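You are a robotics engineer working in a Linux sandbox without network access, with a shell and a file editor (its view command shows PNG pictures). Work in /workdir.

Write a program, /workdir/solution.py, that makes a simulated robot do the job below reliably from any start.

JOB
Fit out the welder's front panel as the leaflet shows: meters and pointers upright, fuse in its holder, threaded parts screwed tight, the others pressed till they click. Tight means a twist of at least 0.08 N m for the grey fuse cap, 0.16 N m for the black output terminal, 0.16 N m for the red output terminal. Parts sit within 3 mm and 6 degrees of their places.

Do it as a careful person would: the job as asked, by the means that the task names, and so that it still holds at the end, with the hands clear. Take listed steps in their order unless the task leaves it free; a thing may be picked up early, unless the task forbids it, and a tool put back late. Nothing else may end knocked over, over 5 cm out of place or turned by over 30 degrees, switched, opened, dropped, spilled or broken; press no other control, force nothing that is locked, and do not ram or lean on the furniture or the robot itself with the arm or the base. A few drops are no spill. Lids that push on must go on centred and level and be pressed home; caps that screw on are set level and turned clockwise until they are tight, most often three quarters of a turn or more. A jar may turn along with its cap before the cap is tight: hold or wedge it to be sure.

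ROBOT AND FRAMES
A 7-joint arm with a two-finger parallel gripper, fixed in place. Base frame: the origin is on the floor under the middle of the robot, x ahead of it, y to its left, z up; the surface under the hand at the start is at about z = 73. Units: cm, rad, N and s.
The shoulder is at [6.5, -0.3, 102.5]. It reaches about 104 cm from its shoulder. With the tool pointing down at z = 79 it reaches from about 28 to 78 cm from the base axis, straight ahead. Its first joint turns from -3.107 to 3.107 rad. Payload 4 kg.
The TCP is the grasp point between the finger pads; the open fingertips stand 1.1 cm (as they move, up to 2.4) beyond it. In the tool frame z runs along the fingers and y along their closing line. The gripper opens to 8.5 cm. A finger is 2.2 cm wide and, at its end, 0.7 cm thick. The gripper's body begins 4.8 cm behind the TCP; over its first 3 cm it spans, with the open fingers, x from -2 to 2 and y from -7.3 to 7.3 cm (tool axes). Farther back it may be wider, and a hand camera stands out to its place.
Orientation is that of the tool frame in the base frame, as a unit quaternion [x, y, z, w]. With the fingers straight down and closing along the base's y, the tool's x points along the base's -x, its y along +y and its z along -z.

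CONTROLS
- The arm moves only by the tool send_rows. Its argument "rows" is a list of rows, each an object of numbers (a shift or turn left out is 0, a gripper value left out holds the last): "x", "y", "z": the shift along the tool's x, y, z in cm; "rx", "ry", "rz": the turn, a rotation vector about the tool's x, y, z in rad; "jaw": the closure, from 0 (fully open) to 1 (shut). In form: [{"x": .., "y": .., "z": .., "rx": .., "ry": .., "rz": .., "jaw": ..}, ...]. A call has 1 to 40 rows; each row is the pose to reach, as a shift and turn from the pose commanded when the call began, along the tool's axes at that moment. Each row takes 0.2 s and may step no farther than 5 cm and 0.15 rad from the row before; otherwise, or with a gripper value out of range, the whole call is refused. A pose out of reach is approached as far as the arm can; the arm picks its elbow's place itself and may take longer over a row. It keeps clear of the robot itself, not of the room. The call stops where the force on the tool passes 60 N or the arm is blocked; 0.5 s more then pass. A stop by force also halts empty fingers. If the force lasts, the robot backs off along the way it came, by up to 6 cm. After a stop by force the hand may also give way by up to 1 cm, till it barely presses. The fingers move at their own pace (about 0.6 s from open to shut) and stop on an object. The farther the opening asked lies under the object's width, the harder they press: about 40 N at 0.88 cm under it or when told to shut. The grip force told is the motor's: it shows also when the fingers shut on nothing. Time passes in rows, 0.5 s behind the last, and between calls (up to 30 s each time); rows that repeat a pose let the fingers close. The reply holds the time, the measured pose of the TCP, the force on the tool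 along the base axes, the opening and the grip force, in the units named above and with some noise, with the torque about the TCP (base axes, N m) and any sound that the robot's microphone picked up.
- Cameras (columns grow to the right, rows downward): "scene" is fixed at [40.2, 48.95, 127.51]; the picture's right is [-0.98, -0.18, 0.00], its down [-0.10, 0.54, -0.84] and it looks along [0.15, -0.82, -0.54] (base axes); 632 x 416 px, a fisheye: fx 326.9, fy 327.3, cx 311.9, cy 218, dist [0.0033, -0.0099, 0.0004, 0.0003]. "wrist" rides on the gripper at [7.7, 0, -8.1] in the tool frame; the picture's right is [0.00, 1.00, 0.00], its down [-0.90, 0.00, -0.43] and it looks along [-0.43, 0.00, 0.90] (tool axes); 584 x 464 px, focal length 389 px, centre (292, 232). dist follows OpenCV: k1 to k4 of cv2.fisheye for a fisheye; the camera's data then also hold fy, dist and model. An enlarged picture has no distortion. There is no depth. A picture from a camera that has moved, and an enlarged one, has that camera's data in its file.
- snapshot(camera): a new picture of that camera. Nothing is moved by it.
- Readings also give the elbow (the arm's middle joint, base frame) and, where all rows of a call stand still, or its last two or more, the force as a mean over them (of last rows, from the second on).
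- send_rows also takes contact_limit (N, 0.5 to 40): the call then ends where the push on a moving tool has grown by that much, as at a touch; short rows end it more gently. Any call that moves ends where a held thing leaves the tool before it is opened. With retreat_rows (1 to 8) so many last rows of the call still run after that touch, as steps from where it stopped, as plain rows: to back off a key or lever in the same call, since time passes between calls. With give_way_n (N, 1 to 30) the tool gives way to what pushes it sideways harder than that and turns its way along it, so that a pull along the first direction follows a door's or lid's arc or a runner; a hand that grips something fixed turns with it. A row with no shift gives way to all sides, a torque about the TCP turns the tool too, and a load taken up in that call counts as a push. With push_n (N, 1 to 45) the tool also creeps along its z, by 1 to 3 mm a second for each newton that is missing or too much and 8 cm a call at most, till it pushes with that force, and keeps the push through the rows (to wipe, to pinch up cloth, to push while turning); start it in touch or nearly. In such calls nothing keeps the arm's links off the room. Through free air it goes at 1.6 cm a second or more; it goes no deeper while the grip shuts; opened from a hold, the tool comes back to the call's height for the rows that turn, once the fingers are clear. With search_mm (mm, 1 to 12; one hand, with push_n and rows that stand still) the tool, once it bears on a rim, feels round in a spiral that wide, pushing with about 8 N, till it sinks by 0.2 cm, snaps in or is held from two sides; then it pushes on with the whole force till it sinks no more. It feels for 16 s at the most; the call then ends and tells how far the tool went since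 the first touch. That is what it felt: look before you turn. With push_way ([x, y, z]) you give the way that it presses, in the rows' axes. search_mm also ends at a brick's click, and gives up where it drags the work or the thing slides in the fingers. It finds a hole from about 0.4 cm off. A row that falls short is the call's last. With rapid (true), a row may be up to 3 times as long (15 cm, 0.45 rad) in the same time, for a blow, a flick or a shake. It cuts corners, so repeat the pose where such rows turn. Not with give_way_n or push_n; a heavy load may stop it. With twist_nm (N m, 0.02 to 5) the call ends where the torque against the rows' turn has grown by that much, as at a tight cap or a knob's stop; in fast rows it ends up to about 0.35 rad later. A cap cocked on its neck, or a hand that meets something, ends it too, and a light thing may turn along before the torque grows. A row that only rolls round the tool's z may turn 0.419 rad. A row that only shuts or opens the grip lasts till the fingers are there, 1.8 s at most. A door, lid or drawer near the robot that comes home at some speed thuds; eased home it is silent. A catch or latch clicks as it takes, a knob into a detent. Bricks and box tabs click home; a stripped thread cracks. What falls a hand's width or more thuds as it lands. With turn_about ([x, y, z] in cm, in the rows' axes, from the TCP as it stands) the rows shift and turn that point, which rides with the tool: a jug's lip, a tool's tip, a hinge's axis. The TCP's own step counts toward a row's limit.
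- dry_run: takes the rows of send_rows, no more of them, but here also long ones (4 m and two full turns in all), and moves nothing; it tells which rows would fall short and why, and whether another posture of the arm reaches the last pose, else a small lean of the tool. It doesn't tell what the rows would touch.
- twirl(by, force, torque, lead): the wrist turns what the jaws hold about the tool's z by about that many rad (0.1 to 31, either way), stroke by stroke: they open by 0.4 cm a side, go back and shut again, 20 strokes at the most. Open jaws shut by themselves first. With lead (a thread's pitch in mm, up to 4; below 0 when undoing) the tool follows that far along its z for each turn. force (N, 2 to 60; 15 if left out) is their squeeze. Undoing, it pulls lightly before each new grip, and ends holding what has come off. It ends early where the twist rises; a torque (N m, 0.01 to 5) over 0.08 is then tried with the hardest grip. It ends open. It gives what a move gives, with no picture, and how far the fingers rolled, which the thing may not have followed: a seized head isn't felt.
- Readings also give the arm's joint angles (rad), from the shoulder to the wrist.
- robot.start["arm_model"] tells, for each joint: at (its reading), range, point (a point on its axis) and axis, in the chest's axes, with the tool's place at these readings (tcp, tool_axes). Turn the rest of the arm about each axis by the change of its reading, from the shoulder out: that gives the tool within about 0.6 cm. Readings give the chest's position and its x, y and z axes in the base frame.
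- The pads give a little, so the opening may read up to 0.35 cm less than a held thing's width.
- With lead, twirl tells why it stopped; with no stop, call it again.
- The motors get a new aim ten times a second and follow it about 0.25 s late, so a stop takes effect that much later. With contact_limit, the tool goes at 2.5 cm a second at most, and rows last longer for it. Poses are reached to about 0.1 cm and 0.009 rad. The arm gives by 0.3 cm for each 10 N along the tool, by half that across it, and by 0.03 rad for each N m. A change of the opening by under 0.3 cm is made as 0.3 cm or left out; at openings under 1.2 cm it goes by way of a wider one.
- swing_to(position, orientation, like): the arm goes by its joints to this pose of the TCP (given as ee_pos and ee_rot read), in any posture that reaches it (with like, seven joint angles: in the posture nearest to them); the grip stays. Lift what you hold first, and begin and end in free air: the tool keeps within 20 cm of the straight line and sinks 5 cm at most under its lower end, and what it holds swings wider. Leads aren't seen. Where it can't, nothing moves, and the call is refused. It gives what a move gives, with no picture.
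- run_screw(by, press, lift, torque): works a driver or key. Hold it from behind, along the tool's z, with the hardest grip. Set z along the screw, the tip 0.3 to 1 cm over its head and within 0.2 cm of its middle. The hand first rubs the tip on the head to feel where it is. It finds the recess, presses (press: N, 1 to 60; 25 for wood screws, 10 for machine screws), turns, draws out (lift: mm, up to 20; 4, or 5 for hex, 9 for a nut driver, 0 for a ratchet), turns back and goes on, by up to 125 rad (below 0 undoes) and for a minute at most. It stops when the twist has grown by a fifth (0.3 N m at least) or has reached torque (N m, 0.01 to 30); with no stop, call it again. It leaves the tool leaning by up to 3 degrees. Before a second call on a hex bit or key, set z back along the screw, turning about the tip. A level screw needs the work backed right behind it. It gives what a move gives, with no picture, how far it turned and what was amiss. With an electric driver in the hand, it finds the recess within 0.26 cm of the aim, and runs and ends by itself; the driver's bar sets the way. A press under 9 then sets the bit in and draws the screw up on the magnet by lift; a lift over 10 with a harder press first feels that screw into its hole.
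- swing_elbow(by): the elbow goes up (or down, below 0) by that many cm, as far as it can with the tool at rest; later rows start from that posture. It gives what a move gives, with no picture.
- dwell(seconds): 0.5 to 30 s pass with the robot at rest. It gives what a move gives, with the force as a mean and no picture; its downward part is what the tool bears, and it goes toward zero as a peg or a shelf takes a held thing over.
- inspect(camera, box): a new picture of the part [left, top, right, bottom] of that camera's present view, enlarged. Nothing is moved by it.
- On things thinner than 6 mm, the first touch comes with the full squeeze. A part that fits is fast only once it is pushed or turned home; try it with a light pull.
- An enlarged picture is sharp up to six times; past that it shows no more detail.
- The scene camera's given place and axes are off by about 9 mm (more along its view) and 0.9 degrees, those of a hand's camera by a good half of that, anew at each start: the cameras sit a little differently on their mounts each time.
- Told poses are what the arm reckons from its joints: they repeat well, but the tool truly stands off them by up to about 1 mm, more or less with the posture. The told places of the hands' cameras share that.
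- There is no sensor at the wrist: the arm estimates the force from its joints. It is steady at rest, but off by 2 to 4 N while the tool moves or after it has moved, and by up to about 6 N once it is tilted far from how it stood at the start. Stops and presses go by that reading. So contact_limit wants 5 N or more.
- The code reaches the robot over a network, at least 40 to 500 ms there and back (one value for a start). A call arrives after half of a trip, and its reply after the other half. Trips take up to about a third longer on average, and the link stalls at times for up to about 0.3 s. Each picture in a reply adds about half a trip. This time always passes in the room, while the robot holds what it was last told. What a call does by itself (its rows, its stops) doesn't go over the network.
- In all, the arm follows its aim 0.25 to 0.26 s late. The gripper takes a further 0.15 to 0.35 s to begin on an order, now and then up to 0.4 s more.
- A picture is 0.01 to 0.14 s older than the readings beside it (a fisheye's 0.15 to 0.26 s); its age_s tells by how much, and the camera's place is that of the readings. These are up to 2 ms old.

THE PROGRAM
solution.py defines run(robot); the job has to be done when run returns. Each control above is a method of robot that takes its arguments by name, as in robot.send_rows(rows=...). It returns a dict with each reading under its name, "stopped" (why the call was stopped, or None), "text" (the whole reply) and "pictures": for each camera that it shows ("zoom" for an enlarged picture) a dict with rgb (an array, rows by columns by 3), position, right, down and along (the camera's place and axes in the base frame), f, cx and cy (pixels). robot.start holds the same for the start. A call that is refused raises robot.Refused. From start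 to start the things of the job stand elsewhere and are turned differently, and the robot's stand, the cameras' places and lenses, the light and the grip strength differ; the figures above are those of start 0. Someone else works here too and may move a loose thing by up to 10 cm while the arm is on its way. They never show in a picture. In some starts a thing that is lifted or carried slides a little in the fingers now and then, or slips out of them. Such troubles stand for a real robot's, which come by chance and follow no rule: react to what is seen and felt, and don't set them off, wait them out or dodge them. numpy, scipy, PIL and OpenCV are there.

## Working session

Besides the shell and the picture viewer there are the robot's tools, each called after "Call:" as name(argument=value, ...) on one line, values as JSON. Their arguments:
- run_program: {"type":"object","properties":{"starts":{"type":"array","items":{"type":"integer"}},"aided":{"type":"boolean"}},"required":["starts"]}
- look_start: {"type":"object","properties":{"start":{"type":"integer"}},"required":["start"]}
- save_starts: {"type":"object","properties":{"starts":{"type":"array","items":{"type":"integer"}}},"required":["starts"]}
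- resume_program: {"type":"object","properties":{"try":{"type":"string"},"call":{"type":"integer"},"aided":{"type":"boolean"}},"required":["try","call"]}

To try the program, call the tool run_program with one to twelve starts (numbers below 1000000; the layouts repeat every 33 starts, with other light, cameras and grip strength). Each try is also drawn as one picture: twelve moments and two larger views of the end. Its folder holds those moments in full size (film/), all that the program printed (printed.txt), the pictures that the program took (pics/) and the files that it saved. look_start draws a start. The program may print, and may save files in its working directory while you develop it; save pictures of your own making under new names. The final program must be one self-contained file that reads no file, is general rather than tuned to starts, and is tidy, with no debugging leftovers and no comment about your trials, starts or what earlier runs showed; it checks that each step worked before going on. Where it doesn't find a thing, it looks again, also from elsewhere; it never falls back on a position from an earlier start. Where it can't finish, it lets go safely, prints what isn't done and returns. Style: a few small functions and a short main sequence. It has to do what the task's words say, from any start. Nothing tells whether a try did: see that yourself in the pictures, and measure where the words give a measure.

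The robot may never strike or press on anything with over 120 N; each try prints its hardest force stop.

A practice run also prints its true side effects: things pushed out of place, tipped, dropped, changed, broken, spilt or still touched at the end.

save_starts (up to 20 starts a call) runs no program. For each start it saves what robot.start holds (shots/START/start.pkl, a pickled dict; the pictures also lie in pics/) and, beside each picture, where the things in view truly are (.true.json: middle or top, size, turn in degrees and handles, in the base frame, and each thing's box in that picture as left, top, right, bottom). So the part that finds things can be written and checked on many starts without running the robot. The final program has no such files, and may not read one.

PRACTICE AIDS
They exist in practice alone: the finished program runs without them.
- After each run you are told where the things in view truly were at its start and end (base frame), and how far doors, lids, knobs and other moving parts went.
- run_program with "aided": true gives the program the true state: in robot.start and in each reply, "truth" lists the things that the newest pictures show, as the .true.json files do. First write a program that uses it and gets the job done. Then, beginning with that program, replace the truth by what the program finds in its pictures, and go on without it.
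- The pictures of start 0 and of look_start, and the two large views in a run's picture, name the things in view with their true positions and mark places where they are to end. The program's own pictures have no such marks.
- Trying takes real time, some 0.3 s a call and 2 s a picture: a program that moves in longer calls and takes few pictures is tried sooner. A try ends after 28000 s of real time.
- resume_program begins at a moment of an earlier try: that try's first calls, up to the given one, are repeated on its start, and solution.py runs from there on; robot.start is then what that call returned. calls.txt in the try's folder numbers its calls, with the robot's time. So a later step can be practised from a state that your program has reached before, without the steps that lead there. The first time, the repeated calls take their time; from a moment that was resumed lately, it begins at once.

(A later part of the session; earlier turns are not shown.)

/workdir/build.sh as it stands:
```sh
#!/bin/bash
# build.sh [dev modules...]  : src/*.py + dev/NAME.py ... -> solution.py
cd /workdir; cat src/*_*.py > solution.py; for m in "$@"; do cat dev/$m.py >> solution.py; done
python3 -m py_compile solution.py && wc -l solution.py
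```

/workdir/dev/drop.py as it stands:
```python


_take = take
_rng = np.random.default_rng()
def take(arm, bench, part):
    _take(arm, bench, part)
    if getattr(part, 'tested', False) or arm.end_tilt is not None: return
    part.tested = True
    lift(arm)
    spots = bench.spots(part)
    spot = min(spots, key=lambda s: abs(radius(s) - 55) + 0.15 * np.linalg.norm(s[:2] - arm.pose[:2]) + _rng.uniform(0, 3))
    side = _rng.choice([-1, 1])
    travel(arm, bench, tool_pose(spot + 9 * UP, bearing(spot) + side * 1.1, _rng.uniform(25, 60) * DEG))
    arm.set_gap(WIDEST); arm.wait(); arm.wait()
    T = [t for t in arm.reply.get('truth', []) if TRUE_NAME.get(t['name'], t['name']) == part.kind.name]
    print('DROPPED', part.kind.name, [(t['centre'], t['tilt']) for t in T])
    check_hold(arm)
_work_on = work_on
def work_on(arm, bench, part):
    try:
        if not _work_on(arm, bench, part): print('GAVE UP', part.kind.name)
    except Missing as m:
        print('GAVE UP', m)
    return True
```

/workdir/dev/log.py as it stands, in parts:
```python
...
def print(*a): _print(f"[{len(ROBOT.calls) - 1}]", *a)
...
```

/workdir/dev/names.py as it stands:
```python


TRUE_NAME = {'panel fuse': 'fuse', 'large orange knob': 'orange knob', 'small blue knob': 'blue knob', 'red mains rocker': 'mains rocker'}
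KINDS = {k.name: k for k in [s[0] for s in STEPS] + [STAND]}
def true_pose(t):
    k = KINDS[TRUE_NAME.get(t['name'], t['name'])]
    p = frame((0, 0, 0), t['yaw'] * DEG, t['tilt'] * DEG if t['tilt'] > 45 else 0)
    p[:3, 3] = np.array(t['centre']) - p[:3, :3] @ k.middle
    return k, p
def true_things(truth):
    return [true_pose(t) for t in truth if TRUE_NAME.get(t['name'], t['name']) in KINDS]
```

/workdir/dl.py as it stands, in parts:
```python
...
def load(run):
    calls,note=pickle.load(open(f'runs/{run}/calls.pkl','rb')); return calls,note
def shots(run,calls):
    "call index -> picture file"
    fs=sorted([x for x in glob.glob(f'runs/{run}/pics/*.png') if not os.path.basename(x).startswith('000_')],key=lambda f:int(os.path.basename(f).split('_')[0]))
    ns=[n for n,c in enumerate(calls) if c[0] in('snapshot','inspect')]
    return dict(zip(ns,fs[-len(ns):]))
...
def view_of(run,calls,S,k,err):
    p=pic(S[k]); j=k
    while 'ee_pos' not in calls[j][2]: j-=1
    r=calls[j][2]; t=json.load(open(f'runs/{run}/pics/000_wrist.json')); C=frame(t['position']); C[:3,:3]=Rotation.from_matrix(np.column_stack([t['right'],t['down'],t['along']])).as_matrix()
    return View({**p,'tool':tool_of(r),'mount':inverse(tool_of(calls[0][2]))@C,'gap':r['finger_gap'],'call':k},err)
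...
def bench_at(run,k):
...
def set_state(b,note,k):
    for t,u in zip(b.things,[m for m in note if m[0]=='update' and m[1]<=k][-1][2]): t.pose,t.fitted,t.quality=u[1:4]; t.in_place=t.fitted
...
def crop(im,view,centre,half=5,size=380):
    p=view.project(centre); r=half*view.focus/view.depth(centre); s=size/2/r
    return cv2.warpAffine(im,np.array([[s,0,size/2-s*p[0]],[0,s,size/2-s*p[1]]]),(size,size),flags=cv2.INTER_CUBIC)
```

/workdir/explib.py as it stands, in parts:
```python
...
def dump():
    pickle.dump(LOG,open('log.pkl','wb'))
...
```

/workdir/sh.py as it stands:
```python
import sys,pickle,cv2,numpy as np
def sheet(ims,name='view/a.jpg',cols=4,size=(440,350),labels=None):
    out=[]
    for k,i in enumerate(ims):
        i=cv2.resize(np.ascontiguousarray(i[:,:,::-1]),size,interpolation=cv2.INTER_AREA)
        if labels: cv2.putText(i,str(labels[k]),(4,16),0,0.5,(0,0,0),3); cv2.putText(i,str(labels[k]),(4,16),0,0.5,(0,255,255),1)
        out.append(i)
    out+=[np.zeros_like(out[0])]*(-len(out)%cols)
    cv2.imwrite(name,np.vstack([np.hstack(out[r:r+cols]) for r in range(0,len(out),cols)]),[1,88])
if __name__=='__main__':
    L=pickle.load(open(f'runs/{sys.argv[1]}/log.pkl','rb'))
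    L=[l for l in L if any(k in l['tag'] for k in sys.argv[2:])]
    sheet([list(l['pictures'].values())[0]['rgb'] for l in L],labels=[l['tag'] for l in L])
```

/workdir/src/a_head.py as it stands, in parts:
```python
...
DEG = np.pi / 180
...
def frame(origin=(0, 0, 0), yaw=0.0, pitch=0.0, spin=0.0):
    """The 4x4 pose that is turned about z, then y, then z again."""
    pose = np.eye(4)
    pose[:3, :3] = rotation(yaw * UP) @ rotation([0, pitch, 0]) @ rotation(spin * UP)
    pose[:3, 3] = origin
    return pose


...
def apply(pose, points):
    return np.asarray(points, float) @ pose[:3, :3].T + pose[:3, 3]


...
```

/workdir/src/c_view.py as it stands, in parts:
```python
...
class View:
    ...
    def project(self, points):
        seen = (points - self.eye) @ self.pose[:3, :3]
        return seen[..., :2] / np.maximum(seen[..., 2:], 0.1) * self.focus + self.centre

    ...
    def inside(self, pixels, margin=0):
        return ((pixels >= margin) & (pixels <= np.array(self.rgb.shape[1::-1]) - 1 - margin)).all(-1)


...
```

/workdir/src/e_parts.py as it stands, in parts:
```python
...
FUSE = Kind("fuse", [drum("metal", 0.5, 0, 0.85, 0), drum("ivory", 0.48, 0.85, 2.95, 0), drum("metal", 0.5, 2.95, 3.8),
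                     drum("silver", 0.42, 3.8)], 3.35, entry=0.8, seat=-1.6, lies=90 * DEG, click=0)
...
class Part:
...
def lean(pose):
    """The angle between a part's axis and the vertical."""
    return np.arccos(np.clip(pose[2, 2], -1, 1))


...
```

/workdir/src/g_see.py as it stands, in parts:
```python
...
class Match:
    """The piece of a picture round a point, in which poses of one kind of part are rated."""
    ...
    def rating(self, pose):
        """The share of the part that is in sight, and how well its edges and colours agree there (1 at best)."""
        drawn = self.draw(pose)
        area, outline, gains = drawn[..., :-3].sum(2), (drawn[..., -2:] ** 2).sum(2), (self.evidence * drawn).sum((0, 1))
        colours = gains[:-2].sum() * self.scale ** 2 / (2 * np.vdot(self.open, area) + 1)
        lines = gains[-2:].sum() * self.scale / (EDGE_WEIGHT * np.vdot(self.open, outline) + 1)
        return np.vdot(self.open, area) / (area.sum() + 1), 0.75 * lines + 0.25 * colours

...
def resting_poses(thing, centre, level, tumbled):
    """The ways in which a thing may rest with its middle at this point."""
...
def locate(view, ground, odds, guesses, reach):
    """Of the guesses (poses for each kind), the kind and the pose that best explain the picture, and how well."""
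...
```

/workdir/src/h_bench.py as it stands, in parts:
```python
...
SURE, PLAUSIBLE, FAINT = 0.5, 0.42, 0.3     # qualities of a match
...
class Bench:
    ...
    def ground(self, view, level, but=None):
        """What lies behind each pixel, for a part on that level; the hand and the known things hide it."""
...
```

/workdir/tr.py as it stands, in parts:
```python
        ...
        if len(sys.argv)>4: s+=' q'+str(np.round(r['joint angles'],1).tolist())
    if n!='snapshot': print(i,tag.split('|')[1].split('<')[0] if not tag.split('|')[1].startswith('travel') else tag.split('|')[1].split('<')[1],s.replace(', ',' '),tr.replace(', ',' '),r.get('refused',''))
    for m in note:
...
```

Call:
run_program(starts=[18,24,1,13,14,20], aided=true)

```text
start 18: the program ran to its end; ended at 2455 s after 1024 calls; force stops 0; side effects: panel voltmeter on the floor; panel red on the floor; picture: runs/022_start18/film.png
truly, at the start (base frame, cm): square ammeter middle [-1.7, 67.4, 74.5], turned -131.0 degrees; round voltmeter middle [32.3, 20.4, 74.5], turned -84.0 degrees; green pilot light middle [37.8, 26.2, 74.1], turned 75.0 degrees; yellow pilot light middle [8.2, 64.6, 74.1], turned 128.0 degrees; red pilot light middle [-11.1, 68.7, 74.1], turned 65.0 degrees; large orange knob middle [46.1, 39.0, 74.0], turned -28.0 degrees; small blue knob middle [46.8, 49.5, 74.0], turned -53.0 degrees; small blue knob middle [32.0, 34.2, 74.0], turned -3.0 degrees; red mains rocker middle [27.1, 85.7, 74.5], turned 154.0 degrees; remote receptacle middle [6.6, 74.7, 74.3], turned -51.0 degrees; grey fuse cap middle [26.7, 28.2, 74.3], turned -52.0 degrees; black output terminal middle [20.5, 70.0, 74.6], turned -17.0 degrees; red output terminal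 middle [5.4, 47.2, 74.6], turned -161.0 degrees; fuse stand middle [3.2, 56.2, 73.8], turned -45.0 degrees
truly, at the end (base frame, cm): square ammeter middle [30.1, 61.4, 76.7], turned -45.0 degrees; round voltmeter middle [115.9, -9.4, 2.4], turned -1.0 degrees; green pilot light middle [26.7, 58.0, 77.2], turned -68.0 degrees; yellow pilot light middle [30.0, 54.7, 77.2], turned 157.0 degrees; red pilot light middle [70.5, -76.7, 1.1], turned 175.0 degrees; large orange knob middle [26.0, 50.8, 78.2], turned -45.0 degrees; small blue knob middle [21.2, 55.6, 78.2], turned -45.0 degrees; small blue knob middle [30.8, 46.0, 78.2], turned -45.0 degrees; red mains rocker middle [18.0, 51.8, 76.9], turned -45.0 degrees; remote receptacle middle [27.0, 42.7, 76.9], turned -25.0 degrees; grey fuse cap middle [22.3, 47.1, 78.3], turned -43.0 degrees; black output terminal middle [15.5, 47.3, 77.0], turned -33.0 degrees; red output terminal middle [22.6, 40.2, 77.0], turned 120.0 degrees; panel leaflet middle [50.8, 67.6, 86.3], turned -44.0 degrees; fuse stand middle [3.2, 56.2, 73.8], turned -45.0 degrees
truly, parts that move: meter welder power switch turns from 0 (shut) to 60 (open) degrees: -0 at the start, -0 to -0 on the way, -0 at the end
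[50] DROPPED fuse [([54.9, 40.7, 73.5], 90)]
[50] fuse: it slipped out of the fingers
[96] DROPPED grey fuse cap [([53.8, 42.4, 74.3], 0)]
[96] grey fuse cap: it slipped out of the fingers
[131] DROPPED black output terminal [([55.9, 36.6, 74.6], 180)]
[131] black output terminal: it slipped out of the fingers
[188] red output terminal: it does not show between the fingers
[206] DROPPED red output terminal [([51.6, 43.2, 74.6], 180)]
[206] red output terminal: it slipped out of the fingers
[274] DROPPED square ammeter [([-6.9, 62.0, 75.2], 73)]
[274] square ammeter: it slipped out of the fingers
[322] DROPPED round voltmeter [([109.1, 5.4, 2.4], 73)]
[322] round voltmeter: it slipped out of the fingers
[396] GAVE UP the round voltmeter is nowhere to be seen
[422] DROPPED green pilot light [([38.1, 30.7, 74.1], 96)]
[422] green pilot light: it slipped out of the fingers
[500] DROPPED yellow pilot light [([39.2, 29.3, 74.1], 75)]
[500] yellow pilot light: it slipped out of the fingers
[577] DROPPED red pilot light [([70.5, -76.7, 1.1], 96)]
[577] red pilot light: it slipped out of the fingers
[613] red pilot light: it does not show between the fingers
[624] red pilot light: the jaws did not close on it
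[673] red pilot light: there is no room for the fingers
[746] GAVE UP the red pilot light is nowhere to be seen
[771] DROPPED remote receptacle [([41.6, 30.5, 74.3], 73)]
[771] remote receptacle: it slipped out of the fingers
[831] DROPPED mains rocker [([56.1, 34.6, 74.2], 77)]
[831] mains rocker: it slipped out of the fingers
[878] DROPPED blue knob [([54.8, 37.5, 74.2], 90), ([32.0, 34.2, 74.0], 0)]
[878] blue knob: it slipped out of the fingers
[939] DROPPED orange knob [([44.3, 48.1, 74.0], 180)]
[939] orange knob: it slipped out of the fingers
[1002] DROPPED blue knob [([21.2, 55.6, 78.2], 0), ([43.6, 41.1, 74.0], 0)]
[1002] blue knob: it slipped out of the fingers
[1024] real 1453 cpu 341

start 24: the program ran to its end; ended at 3764 s after 1650 calls; force stops 0; side effects: panel green on the floor; picture: runs/022_start24/film.png
truly, at the start (base frame, cm): panel fuse middle [17.4, 53.9, 74.9], turned -107.0 degrees; square ammeter middle [26.3, 62.3, 74.5], turned 84.0 degrees; round voltmeter middle [55.7, 36.4, 74.5], turned -3.0 degrees; green pilot light middle [51.7, 43.1, 74.1], turned 1.0 degrees; yellow pilot light middle [26.6, 76.2, 74.1], turned 122.0 degrees; red pilot light middle [16.9, 62.9, 74.1], turned 31.0 degrees; large orange knob middle [43.6, 14.2, 74.0], turned -86.0 degrees; small blue knob middle [61.9, 32.8, 74.0], turned 177.0 degrees; small blue knob middle [35.8, 21.3, 74.0], turned -58.0 degrees; red mains rocker middle [4.9, 66.1, 74.5], turned -118.0 degrees; remote receptacle middle [14.9, 76.6, 74.3], turned -82.0 degrees; grey fuse cap middle [26.1, 24.1, 74.3], turned 103.0 degrees; black output terminal middle [35.4, 69.9, 74.6], turned 30.0 degrees; red output terminal middle [48.8, 27.7, 74.6],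 turned 100.0 degrees; fuse stand middle [10.2, 49.1, 73.8], turned -45.0 degrees
truly, at the end (base frame, cm): 
[48] DROPPED fuse [([4.5, 56.6, 73.5], 90)]
[48] fuse: it slipped out of the fingers
[94] DROPPED grey fuse cap [([3.3, 57.3, 74.3], 90)]
[94] grey fuse cap: it slipped out of the fingers
[145] grey fuse cap: it does not go in
[160] grey fuse cap: it does not show between the fingers
[195] grey fuse cap: it does not go in
[235] grey fuse cap: it does not go in
[275] grey fuse cap: it does not go in
[315] grey fuse cap: it does not go in
[355] grey fuse cap: it does not go in
[395] grey fuse cap: it does not go in
[435] grey fuse cap: it does not go in
[475] grey fuse cap: it does not go in
[515] grey fuse cap: it does not go in
[555] grey fuse cap: it does not go in
[595] grey fuse cap: it does not go in
[635] grey fuse cap: it does not go in
[675] grey fuse cap: it does not go in
[715] grey fuse cap: it does not go in
[755] grey fuse cap: it does not go in
[795] grey fuse cap: it does not go in
[805] GAVE UP grey fuse cap
[829] DROPPED black output terminal []
[829] black output terminal: it slipped out of the fingers
[893] DROPPED red output terminal []
[893] red output terminal: it slipped out of the fingers
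[943] DROPPED square ammeter []
[943] square ammeter: it slipped out of the fingers
[976] DROPPED round voltmeter []
[976] round voltmeter: it slipped out of the fingers
[1038] green pilot light: it does not stay in view
[1070] DROPPED green pilot light []
[1070] green pilot light: it slipped out of the fingers
[1138] GAVE UP the green pilot light is nowhere to be seen
[1179] DROPPED yellow pilot light []
[1179] yellow pilot light: it slipped out of the fingers
[1272] DROPPED red pilot light []
[1272] red pilot light: it slipped out of the fingers
[1346] DROPPED remote receptacle []
[1346] remote receptacle: it slipped out of the fingers
[1360] remote receptacle: the jaws did not close on it
[1374] remote receptacle: the hand did not get through
[1402] remote receptacle: it does not stay in view
[1454] DROPPED mains rocker []
[1454] mains rocker: it slipped out of the fingers
[1488] DROPPED blue knob []
[1488] blue knob: it slipped out of the fingers
[1522] DROPPED orange knob []
[1522] orange knob: it slipped out of the fingers
[1585] DROPPED blue knob []
[1585] blue knob: it slipped out of the fingers
[1650] real 2086 cpu 306

start 1: the program ran to its end; ended at 2176 s after 1020 calls; force stops 0; side effects: panel current on the floor; panel force on the floor; picture: runs/022_start1/film.png
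truly, at the start (base frame, cm): panel fuse middle [64.6, 23.1, 74.9], turned -175.0 degrees; square ammeter middle [61.6, 32.6, 74.5], turned -7.0 degrees; round voltmeter middle [57.9, -21.3, 74.5], turned 111.0 degrees; green pilot light middle [68.7, -21.6, 74.1], turned -83.0 degrees; yellow pilot light middle [36.6, 15.2, 74.1], turned 62.0 degrees; red pilot light middle [48.8, 22.3, 74.1], turned -12.0 degrees; large orange knob middle [60.1, -28.4, 74.0], turned -7.0 degrees; small blue knob middle [45.1, -29.1, 74.0], turned 144.0 degrees; small blue knob middle [37.1, -26.3, 74.0], turned 46.0 degrees; red mains rocker middle [73.3, 19.6, 74.5], turned 158.0 degrees; remote receptacle middle [58.9, 15.6, 74.3], turned 139.0 degrees; grey fuse cap middle [40.0, -14.0, 74.3], turned 166.0 degrees; black output terminal middle [70.2, 37.0, 74.6], turned -111.0 degrees; red output terminal middle [46.9, -17.2, 74.6], turned 81.0 degrees; fuse stand middle [42.0, 22.5, 73.8], turned -90.0 degrees
truly, at the end (base frame, cm): square ammeter middle [64.7, 7.1, 76.7], turned -90.0 degrees; round voltmeter middle [64.7, -2.1, 76.7], turned -89.0 degrees; green pilot light middle [59.9, 7.1, 77.2], turned 45.0 degrees; yellow pilot light middle [59.9, 2.5, 77.2], turned -65.0 degrees; red pilot light middle [59.9, -2.1, 77.2], turned 152.0 degrees; small blue knob middle [54.3, 9.3, 78.2], turned -89.0 degrees; red mains rocker middle [49.3, 8.9, 76.9], turned -90.0 degrees; remote receptacle middle [49.3, -3.9, 76.9], turned 4.0 degrees; grey fuse cap middle [49.1, 2.5, 78.3], turned -50.0 degrees; black output terminal middle [44.4, 7.5, 77.0], turned -146.0 degrees; red output terminal middle [44.4, -2.5, 77.0], turned 76.0 degrees; fuse stand middle [42.0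, 22.5, 73.8], turned -90.0 degrees; panel leaflet middle [88.1, -6.9, 86.3], turned -103.0 degrees
[47] DROPPED fuse [([50.7, 31.9, 73.5], 90)]
[47] fuse: it slipped out of the fingers
[94] DROPPED grey fuse cap []
[94] grey fuse cap: it slipped out of the fingers
[157] DROPPED black output terminal []
[157] black output terminal: it slipped out of the fingers
[184] black output terminal: it slipped out of the fingers
[235] DROPPED red output terminal []
[235] red output terminal: it slipped out of the fingers
[285] DROPPED square ammeter []
[285] square ammeter: it slipped out of the fingers
[298] square ammeter: it slipped out of the fingers
[332] DROPPED round voltmeter []
[332] round voltmeter: it slipped out of the fingers
[418] DROPPED green pilot light []
[418] green pilot light: it slipped out of the fingers
[495] DROPPED yellow pilot light []
[495] yellow pilot light: it slipped out of the fingers
[572] DROPPED red pilot light []
[572] red pilot light: it slipped out of the fingers
[585] red pilot light: it slipped out of the fingers
[647] DROPPED remote receptacle []
[647] remote receptacle: it slipped out of the fingers
[682] remote receptacle: it does not stay in view
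[702] remote receptacle: it does not stay in view
[754] mains rocker: it slipped out of the fingers
[803] DROPPED blue knob []
[803] blue knob: it slipped out of the fingers
[837] DROPPED orange knob []
[837] orange knob: it slipped out of the fingers
[907] GAVE UP the orange knob is nowhere to be seen
[919] DROPPED blue knob []
[919] blue knob: it slipped out of the fingers
[947] blue knob: there is no room for the fingers
[1020] GAVE UP the blue knob is nowhere to be seen
[1020] real 1331 cpu 308

start 13: the program ran to its end; ended at 4026 s after 1694 calls; force stops 0; side effects: panel switch on the floor; picture: runs/022_start13/film.png
truly, at the start (base frame, cm): panel fuse middle [43.5, 15.7, 74.9], turned -127.0 degrees; square ammeter middle [81.7, 33.8, 74.5], turned 3.0 degrees; round voltmeter middle [60.0, -16.5, 74.5], turned -93.0 degrees; yellow pilot light middle [70.8, 16.3, 74.1], turned 130.0 degrees; red pilot light middle [86.5, 23.9, 74.1], turned -152.0 degrees; large orange knob middle [70.6, -26.5, 74.0], turned 2.0 degrees; small blue knob middle [40.0, 5.7, 74.0], turned -173.0 degrees; red mains rocker middle [55.1, 37.0, 74.5], turned 138.0 degrees; remote receptacle middle [56.1, 30.1, 74.3], turned -112.0 degrees; grey fuse cap middle [58.8, -23.9, 74.3], turned -169.0 degrees; black output terminal middle [72.6, 28.8, 74.6], turned 35.0 degrees; red output terminal middle [42.9, -16.8, 74.6], turned -147.0 degrees; fuse stand middle [47.0, 22.5, 73.8], turned -90.0 degrees
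truly, at the end (base frame, cm): 
truly, parts that move: meter welder power switch turns from 0 (shut) to 60 (open) degrees: -0 at the start, -0 to -0 on the way, -0 at the end; three-phase welder power switch turns from 0 (shut) to 60 (open) degrees: -0 at the start, -0 to -0 on the way, -0 at the end
[201] DROPPED black output terminal [([45.3, 38.3, 74.7], 63)]
[201] black output terminal: it slipped out of the fingers
[251] DROPPED red output terminal [([45.2, 37.6, 74.9], 90)]
[251] red output terminal: it slipped out of the fingers
[315] DROPPED square ammeter [([47.8, 41.0, 75.2], 73)]
[315] square ammeter: it slipped out of the fingers
[363] DROPPED round voltmeter [([62.8, -14.7, 74.5], 0)]
[363] round voltmeter: it slipped out of the fingers
[413] DROPPED green pilot light [([53.8, -23.0, 74.4], 180)]
[413] green pilot light: it slipped out of the fingers
[454] green pilot light: it slipped out of the fingers
[551] DROPPED yellow pilot light [([46.6, 33.4, 74.1], 96)]
[551] yellow pilot light: it slipped out of the fingers
[631] DROPPED red pilot light [([46.8, 31.6, 74.1], 96)]
[631] red pilot light: it slipped out of the fingers
[682] DROPPED remote receptacle [([59.4, 21.6, 74.3], 0)]
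[682] remote receptacle: it slipped out of the fingers
[715] DROPPED mains rocker [([25.5, 36.8, 1.3], 172)]
[715] mains rocker: it slipped out of the fingers
[733] mains rocker: the jaws did not close on it
[771] mains rocker: the jaws did not close on it
[829] mains rocker: the jaws did not close on it
[863] mains rocker: the jaws did not close on it
[901] mains rocker: the jaws did not close on it
[960] mains rocker: the jaws did not close on it
[997] mains rocker: the jaws did not close on it
[1034] mains rocker: the jaws did not close on it
[1073] mains rocker: the jaws did not close on it
[1111] mains rocker: the jaws did not close on it
[1150] mains rocker: the jaws did not close on it
[1188] mains rocker: the jaws did not close on it
[1226] mains rocker: the jaws did not close on it
[1264] mains rocker: the jaws did not close on it
[1301] mains rocker: the jaws did not close on it
[1338] mains rocker: the jaws did not close on it
[1398] mains rocker: the jaws did not close on it
[1458] mains rocker: the jaws did not close on it
[1496] mains rocker: the jaws did not close on it
[1500] GAVE UP mains rocker
[1511] DROPPED blue knob [([53.2, -20.6, 74.0], 180), ([40.0, 5.7, 74.0], 0)]
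[1511] blue knob: it slipped out of the fingers
[1580] GAVE UP the blue knob is nowhere to be seen
[1591] DROPPED orange knob [([61.2, -22.7, 74.0], 0)]
[1591] orange knob: it slipped out of the fingers
[1624] DROPPED blue knob [([57.8, 23.2, 74.0], 0)]
[1624] blue knob: it slipped out of the fingers
[1694] GAVE UP the blue knob is nowhere to be seen
[1694] real 2539 cpu 1037

start 14: the program ran to its end; ended at 2099 s after 908 calls; force stops 0; side effects: panel voltmeter on the floor; panel green on the floor; panel out black on the floor; picture: runs/022_start14/film.png
truly, at the start (base frame, cm): panel fuse middle [37.8, 34.2, 74.9], turned -117.0 degrees; square ammeter middle [53.7, 39.7, 74.5], turned -156.0 degrees; round voltmeter middle [61.8, -10.7, 74.5], turned -54.0 degrees; green pilot light middle [46.9, -10.4, 74.1], turned 3.0 degrees; yellow pilot light middle [77.1, 33.4, 74.1], turned 143.0 degrees; red pilot light middle [60.0, 48.4, 74.1], turned -134.0 degrees; large orange knob middle [35.3, -6.1, 74.0], turned 156.0 degrees; small blue knob middle [36.6, 8.8, 74.0], turned -87.0 degrees; small blue knob middle [51.7, -9.2, 74.0], turned -87.0 degrees; red mains rocker middle [66.2, 56.1, 74.5], turned -149.0 degrees; remote receptacle middle [66.8, 44.9, 74.3], turned 56.0 degrees; grey fuse cap middle [54.3, -0.6, 74.3], turned -1.0 degrees; black output terminal middle [48.2, 32.3, 74.6], turned -164.0 degrees; red output terminal middle [42.3, -1.0, 74.6], turned -154.0 degrees; fuse stand middle [42.0, 37.5, 73.8], turned -90.0 degrees; panel leaflet middle [83.6, 8.1, 86.3], turned -93.0 degrees
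truly, at the end (base frame, cm): square ammeter middle [64.7, 22.1, 76.7], turned -90.0 degrees; yellow pilot light middle [59.9, 17.5, 77.2], turned 69.0 degrees; red pilot light middle [59.9, 12.9, 77.2], turned 29.0 degrees; large orange knob middle [54.3, 17.5, 78.2], turned -90.0 degrees; small blue knob middle [54.3, 10.7, 78.2], turned -90.0 degrees; small blue knob middle [54.3, 24.3, 78.2], turned -90.0 degrees; red mains rocker middle [49.3, 23.9, 76.9], turned -90.0 degrees; remote receptacle middle [49.3, 11.1, 76.9], turned -12.0 degrees; grey fuse cap middle [49.1, 17.5, 78.3], turned -15.0 degrees; black output terminal middle [1.3, 78.1, 1.9], turned 98.0 degrees; red output terminal middle [44.4, 12.5, 77.0], turned 107.0 degrees; panel leaflet middle [83.6, 8.1, 86.3], turned -93.0 degrees; fuse stand middle [42.1, 37.4, 73.8], turned -90.0 degrees
[47] DROPPED fuse [([40.5, 46.5, 73.5], 90)]
[47] fuse: it slipped out of the fingers
[93] DROPPED grey fuse cap [([33.6, 48.6, 74.2], 89)]
[93] grey fuse cap: it slipped out of the fingers
[145] DROPPED black output terminal [([4.0, 59.6, 1.9], 90)]
[145] black output terminal: it slipped out of the fingers
[218] GAVE UP the black output terminal is nowhere to be seen
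[230] DROPPED red output terminal [([40.9, 46.7, 74.9], 90)]
[230] red output terminal: it slipped out of the fingers
[281] DROPPED square ammeter [([48.7, 41.2, 74.5], 0)]
[281] square ammeter: it slipped out of the fingers
[314] DROPPED round voltmeter [([46.1, -8.9, 1.5], 180)]
[314] round voltmeter: it slipped out of the fingers
[383] GAVE UP the round voltmeter is nowhere to be seen
[410] DROPPED green pilot light [([42.6, -41.4, 1.4], 180)]
[410] green pilot light: it slipped out of the fingers
[479] GAVE UP the green pilot light is nowhere to be seen
[505] DROPPED yellow pilot light [([52.4, 39.0, 74.1], 96)]
[505] yellow pilot light: it slipped out of the fingers
[596] DROPPED red pilot light [([34.6, 56.0, 74.1], 90)]
[596] red pilot light: it slipped out of the fingers
[660] DROPPED remote receptacle [([49.7, 40.6, 74.3], 180)]
[660] remote receptacle: it slipped out of the fingers
[678] remote receptacle: the jaws did not close on it
[761] DROPPED mains rocker [([42.4, 47.4, 74.5], 0)]
[761] mains rocker: it slipped out of the fingers
[795] DROPPED blue knob [([36.6, 8.8, 74.0], 0), ([66.7, -14.4, 74.0], 0)]
[795] blue knob: it slipped out of the fingers
[823] orange knob: it does not show between the fingers
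[839] DROPPED orange knob [([62.6, -13.3, 74.0], 0)]
[839] orange knob: it slipped out of the fingers
[872] DROPPED blue knob [([61.4, -4.7, 74.2], 90), ([54.3, 24.3, 78.2], 0)]
[872] blue knob: it slipped out of the fingers
[908] real 1407 cpu 409

start 20: the program ran to its end; ended at 2530 s after 1058 calls; force stops 0; side effects: none; picture: runs/022_start20/film.png
truly, at the start (base frame, cm): panel fuse middle [66.3, 12.5, 74.9], turned 13.0 degrees; square ammeter middle [58.5, 24.9, 74.5], turned 146.0 degrees; round voltmeter middle [61.0, -30.6, 74.5], turned 129.0 degrees; green pilot light middle [53.1, -23.5, 74.1], turned 70.0 degrees; yellow pilot light middle [63.8, 17.4, 74.1], turned -180.0 degrees; red pilot light middle [42.0, 29.0, 74.1], turned 148.0 degrees; large orange knob middle [59.1, -16.1, 74.0], turned -164.0 degrees; small blue knob middle [34.4, -23.9, 74.0], turned -76.0 degrees; small blue knob middle [51.2, -18.7, 74.0], turned -64.0 degrees; red mains rocker middle [43.9, 38.6, 74.5], turned -143.0 degrees; remote receptacle middle [70.1, 21.3, 74.3], turned -17.0 degrees; grey fuse cap middle [34.5, -16.0, 74.3], turned -174.0 degrees; black output terminal middle [31.2, 5.8, 74.6], turned 178.0 degrees; red output terminal middle [42.5, -18.0, 74.6], turned 40.0 degrees; fuse stand middle [37.0, 22.5, 73.8], turned -90.0 degrees; panel leaflet middle [78.6, -6.6, 86.3], turned -89.0 degrees
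truly, at the end (base frame, cm): square ammeter middle [59.7, 7.1, 76.7], turned -90.0 degrees; round voltmeter middle [59.7, -2.1, 76.7], turned -89.0 degrees; green pilot light middle [54.9, 7.1, 77.2], turned -29.0 degrees; yellow pilot light middle [54.9, 2.5, 77.2], turned 144.0 degrees; red pilot light middle [54.9, -2.1, 77.2], turned 16.0 degrees; large orange knob middle [49.3, 2.5, 78.2], turned -90.0 degrees; small blue knob middle [49.3, -4.3, 78.2], turned -90.0 degrees; small blue knob middle [49.3, 9.3, 78.2], turned -89.0 degrees; red mains rocker middle [44.3, 8.9, 76.9], turned -90.0 degrees; remote receptacle middle [44.3, -3.9, 76.9], turned -31.0 degrees; grey fuse cap middle [44.1, 2.5, 78.3], turned 90.0 degrees; black output terminal middle [39.4, 7.5, 77.0], turned 17.0 degrees; red output terminal middle [39.4, -2.5, 77.0], turned 124.0 degrees; panel leaflet middle [78.6, -6.6, 86.3], turned -89.0 degrees; fuse stand middle [37.0, 22.5, 73.8], turned -90.0 degrees
[35] fuse: there is no room for the fingers
[40] fuse: there is no room for the fingers
[45] fuse: there is no room for the fingers
[50] fuse: there is no room for the fingers
[55] fuse: there is no room for the fingers
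[60] fuse: there is no room for the fingers
[65] fuse: there is no room for the fingers
[70] fuse: there is no room for the fingers
[75] fuse: there is no room for the fingers
[80] fuse: there is no room for the fingers
[85] fuse: there is no room for the fingers
[90] fuse: there is no room for the fingers
[95] fuse: there is no room for the fingers
[100] fuse: there is no room for the fingers
[105] fuse: there is no room for the fingers
[122] fuse: there is no room for the fingers
[127] fuse: there is no room for the fingers
[132] fuse: there is no room for the fingers
[137] fuse: there is no room for the fingers
[142] fuse: there is no room for the fingers
[145] GAVE UP fuse
[253] grey fuse cap: it does not stay in view
[293] DROPPED grey fuse cap [([51.2, 32.2, 74.3], 0)]
[293] grey fuse cap: it slipped out of the fingers
[344] DROPPED black output terminal [([46.2, 33.9, 74.6], 180)]
[344] black output terminal: it slipped out of the fingers
[410] DROPPED red output terminal [([46.8, 35.0, 74.6], 180)]
[410] red output terminal: it slipped out of the fingers
[476] DROPPED square ammeter [([58.8, 32.5, 75.2], 73)]
[476] square ammeter: it slipped out of the fingers
[525] DROPPED round voltmeter [([61.5, 22.1, 74.5], 0)]
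[525] round voltmeter: it slipped out of the fingers
[589] DROPPED green pilot light [([64.9, -19.3, 74.1], 96)]
[589] green pilot light: it slipped out of the fingers
[667] DROPPED yellow pilot light [([54.9, 23.0, 74.4], 180)]
[667] yellow pilot light: it slipped out of the fingers
[744] DROPPED red pilot light [([50.3, 32.3, 74.1], 96)]
[744] red pilot light: it slipped out of the fingers
[793] DROPPED remote receptacle [([55.7, 23.4, 74.3], 73)]
[793] remote receptacle: it slipped out of the fingers
[853] DROPPED mains rocker [([30.3, 41.3, 74.6], 77)]
[853] mains rocker: it slipped out of the fingers
[903] DROPPED blue knob [([34.4, -23.9, 74.0], 0), ([62.8, -19.8, 74.2], 90)]
[903] blue knob: it slipped out of the fingers
[964] DROPPED orange knob [([67.1, -13.5, 74.0], 180)]
[964] orange knob: it slipped out of the fingers
[1036] DROPPED blue knob [([57.0, -21.6, 74.0], 0), ([49.3, 9.3, 78.2], 0)]
[1036] blue knob: it slipped out of the fingers
[1058] real 1655 cpu 537
```

```bash
cd /workdir; export OMP_NUM_THREADS=1
sed -i "s/print(i,tag.split('|')\[1\]/print(i,(tag+'|').split('|')[1]/; s/if not tag.split('|')\[1\].startswith/if not (tag+'|').split('|')[1].startswith/" tr.py; python3 - <<'E'
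import pickle
c,n=pickle.load(open('runs/022_start13/calls.pkl','rb'))
last=''
for i,x in enumerate(c[:200]):
    t=x[3].split('|')[0]+' '+x[3].split('<')[-1].split('|')[-1]+('/search' if 'search' in x[3] else '')
    if t!=last: print(i,t,end='; ')
    last=t
E
head -5 runs/022_start13/printed.txt; python3 t9.py 022_start13 | grep -v seed | tail -18
```

```text
0  ; 1  survey; 36 fuse take; 47 fuse recover; 50 fuse take/search; 52 fuse take; 58 fuse set_down; 65 fuse take; 72 fuse insert; 78 fuse let_go; 80 fuse look; 81 grey fuse cap take; 93 grey fuse cap recover; 96 grey fuse cap take/search; 102 grey fuse cap take; 104 grey fuse cap take/search; 173 black output terminal take; 183 black output terminal set_down; 190 black output terminal take; [46] DROPPED fuse [([47.7, 33.4, 73.5], 90)]
[46] fuse: it slipped out of the fingers
[92] DROPPED grey fuse cap [([54.6, 33.6, 74.3], 180)]
[92] grey fuse cap: it slipped out of the fingers
[172] GAVE UP the grey fuse cap is nowhere to be seen
view 35
time 10.155517101287842 [35]
easel [0.2 0.4] 0.3
square ammeter: d=[ 0.01 -0.04  0.  ] axis=0 spin=0.2 q=0.76
round voltmeter: d=[ 0.   -0.05  0.  ] axis=0 spin=0.7 q=0.79
green pilot light: d=[-0.05 -0.01  0.01] axis=2 spin=0.0 q=0.58
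yellow pilot light: d=[-0.   -0.11  0.01] axis=2 spin=0.0 q=0.67
red pilot light: d=[-0.12 -0.04  0.01] axis=2 spin=0.0 q=0.70
orange knob: d=[-0.05  0.03 -0.02] axis=0 spin=-0.5 q=0.73
blue knob: d=[-0.06 -0.07 -0.02] axis=0 spin=3.5 q=0.74
blue knob: d=[-0.08  0.03 -0.02] axis=0 spin=1.5 q=0.79
mains rocker: d=[-0.11 -0.03  0.  ] axis=0 spin=-1.5 q=0.84
remote receptacle: d=[ 0.07 -0.06  0.  ] axis=0 spin=0.0 q=0.52
grey fuse cap: d=[0.02 0.04 0.  ] axis=0 spin=0.0 q=0.81
black output terminal: d=[-0.02 -0.14  0.  ] axis=0 spin=0.0 q=0.74
red output terminal: d=[-0.07  0.02  0.  ] axis=0 spin=0.0 q=0.79
fuse stand: d=[-0.02  0.    0.  ] axis=0 spin=0.0 q=0.87
fuse: d=[ 0.08 -0.01  0.  ] axis=0 spin=0.0 q=0.58
```

```bash
cd /workdir; export OMP_NUM_THREADS=1; cat > t36.py <<'E'
"collect sightings of tumbled parts -> tumbled.pkl"
from dl import *
D=[]
for run in sys.argv[1:]:
    calls,note=load(run); S=shots(run,calls); err=[m[2][0][0] for m in note if m[0]=='calibrate'][0]
    for k in S:
        if not any(w in calls[k][3] for w in('aim_at','search')): continue
        for t in calls[k][2].get('truth',[]):
            name=TRUE_NAME.get(t['name'],t['name'])
            if name in KINDS and name==calls[k][3].split('|')[0] and 73<t['centre'][2]<76:
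                v=view_of(run,calls,S,k,err); c=np.array(t['centre'])
                if v.inside(v.project(c),30): D.append((run,k,name,t['tilt'],c,float(np.linalg.norm(c-v.eye)),'search' in calls[k][3],t['yaw']))
pickle.dump(D,open('tumbled.pkl','wb')); print(len(D))
E
python3 t36.py $(cd runs; ls -d 022*) 018_start10 018_start8 017_start29; cat > t37.py <<'E'
from dl import *
D=pickle.load(open('tumbled.pkl','rb')); seen={}; ims=[]; labs=[]; C={}
for d in sorted(D,key=lambda d:(d[2],d[3],d[5])):
    run,k,name,tilt,c,dist,srch,yaw=d
    if not eval(sys.argv[1]): continue
    key=(name,round(tilt/20),run,srch)
    if key in seen or sum(s[:2]==key[:2] for s in seen)>=int(sys.argv[2]): continue
    seen[key]=1
    if run not in C: calls,note=load(run); C[run]=(calls,shots(run,calls),[m[2][0][0] for m in note if m[0]=='calibrate'][0])
    v=view_of(run,C[run][0],C[run][1],k,C[run][2]); ims.append(crop(v.rgb,v,c,3.2,220)); labs.append(f'{run[9:]}/{k} {name[:9]} {tilt}')
sheet(ims,labels=labs,cols=8,size=(220,220))
E
python3 t37.py "tilt>150" 4
```

```text
400
```

View /workdir/view/a.jpg

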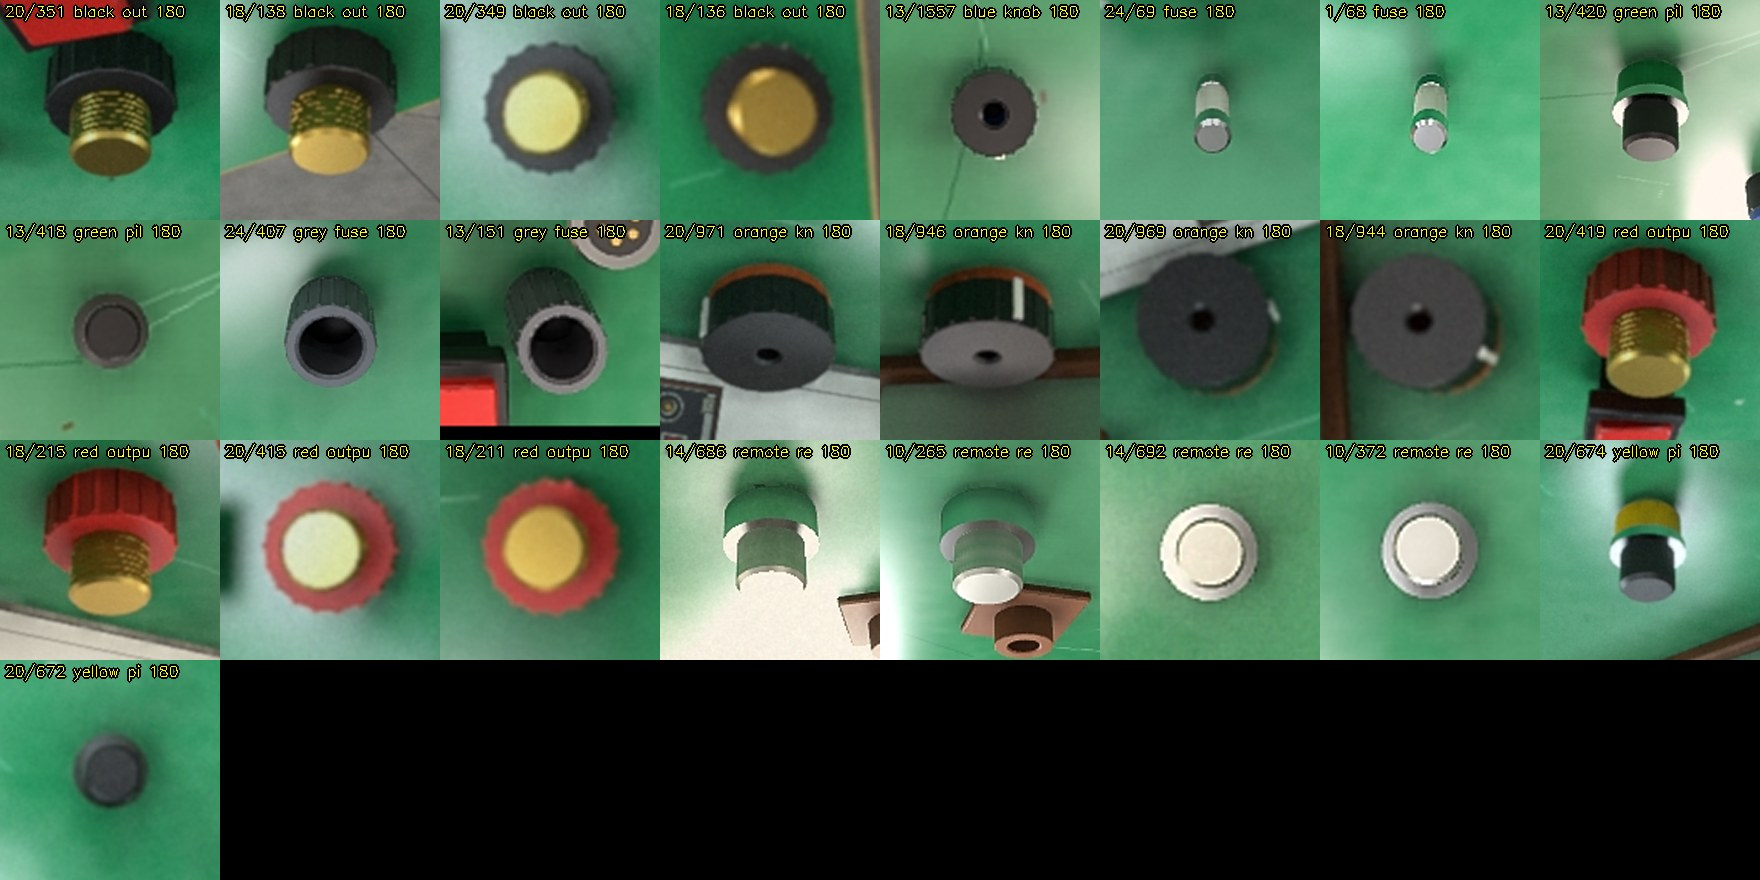

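```bash
cd /workdir; export OMP_NUM_THREADS=1; cat > t38.py <<'E'
"stance recognition on tumbled.pkl: t38.py part-of-2 [filter]"
from dl import *
D=pickle.load(open('tumbled.pkl','rb')); B={}; seen={}; n=[0,0]
runs=sorted({d[0] for d in D})[int(sys.argv[1])::2]
for run,k,name,tilt,c,dist,srch,yaw in D:
    if run not in runs or not eval(sys.argv[2] if len(sys.argv)>2 else 'True'): continue
    key=(run,name,round(tilt/10),srch,tuple((c/3).round())); seen[key]=seen.get(key,0)+1
    if seen[key]>2: continue
    if run not in B: B={run:bench_at(run,k)}
    b,calls,note,S,err=B[run]; set_state(b,note,k); v=view_of(run,calls,S,k,err); kind=KINDS[name]
    for t in b.things:
        if t.pose is not None and np.linalg.norm(t.centre-c)<2.2: t.pose=None
    g=b.ground(v,73); part=Part(kind); c0=c+[0.2,-0.2,0]
    if Match(v,g,b.odds,kind,c,0.5,finest=8).rating(frame(c-kind.middle))[0]<0.7: continue
    _,pose,q=locate(v,g,b.odds,{kind:list(resting_poses(part,c0,73,True))},0.6)
    e=np.linalg.norm(apply(pose,kind.middle)-c); L=lean(pose)/DEG; 
    ok=(abs(L-tilt)<12 or (kind is FUSE and abs(180-L-tilt)<12)) and e<0.5
    n[0]+=1; n[1]+=ok and q>PLAUSIBLE
    if not ok or q<PLAUSIBLE: print(run[4:],k,name,'S' if srch else 'H',f'd{dist:.0f} true {tilt} seen {L:.0f} e{e:.2f} q{q:.2f}')
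print(n)
E
(python3 t38.py 0 > a.log &  python3 t38.py 1 > b.log; wait); cat a.log b.log
```

```text
start13 97 grey fuse cap S d33 true 180 seen 0 e0.10 q0.76
start13 434 green pilot light H d21 true 90 seen 96 e0.35 q0.37
start13 475 green pilot light H d20 true 96 seen 96 e0.06 q0.40
start18 57 fuse H d21 true 90 seen 0 e2.17 q0.24
start18 211 red output terminal S d31 true 180 seen 0 e0.24 q0.78
start18 398 green pilot light H d21 true 96 seen 96 e0.07 q0.42
start24 117 grey fuse cap H d19 true 180 seen 0 e0.10 q0.53
start24 157 grey fuse cap H d19 true 180 seen 0 e0.00 q0.60
start24 166 grey fuse cap H d21 true 180 seen 0 e0.06 q0.65
start24 168 grey fuse cap H d19 true 180 seen 0 e0.07 q0.62
start24 247 grey fuse cap H d19 true 180 seen 0 e0.02 q0.63
start8 171 green pilot light H d20 true 96 seen 96 e0.09 q0.39
start29 306 remote receptacle S d34 true 73 seen 90 e0.51 q0.44
start29 308 remote receptacle H d19 true 73 seen 90 e0.20 q0.37
start29 322 remote receptacle H d20 true 90 seen 0 e0.32 q0.30
start29 324 remote receptacle H d18 true 90 seen 90 e0.62 q0.38
[180, np.int64(164)]
start14 102 grey fuse cap H d19 true 89 seen 0 e2.57 q0.25
start14 667 remote receptacle H d17 true 180 seen 90 e1.19 q0.16
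start14 669 remote receptacle S d30 true 180 seen 0 e0.08 q0.62
start14 671 remote receptacle H d20 true 180 seen 0 e0.59 q0.50
start14 708 remote receptacle H d17 true 90 seen 90 e0.18 q0.28
start20 45 fuse S d31 true 0 seen 90 e1.52 q0.30
start20 415 red output terminal S d30 true 180 seen 0 e0.24 q0.65
start20 565 green pilot light H d19 true 96 seen 96 e0.04 q0.40
start20 596 green pilot light H d20 true 96 seen 96 e0.17 q0.38
start20 798 remote receptacle S d30 true 73 seen 73 e0.07 q0.41
start10 265 remote receptacle H d19 true 180 seen 0 e2.01 q0.26
start10 372 remote receptacle S d30 true 180 seen 0 e0.07 q0.65
start10 374 remote receptacle H d20 true 180 seen 0 e0.44 q0.56
[147, np.int64(134)]
```

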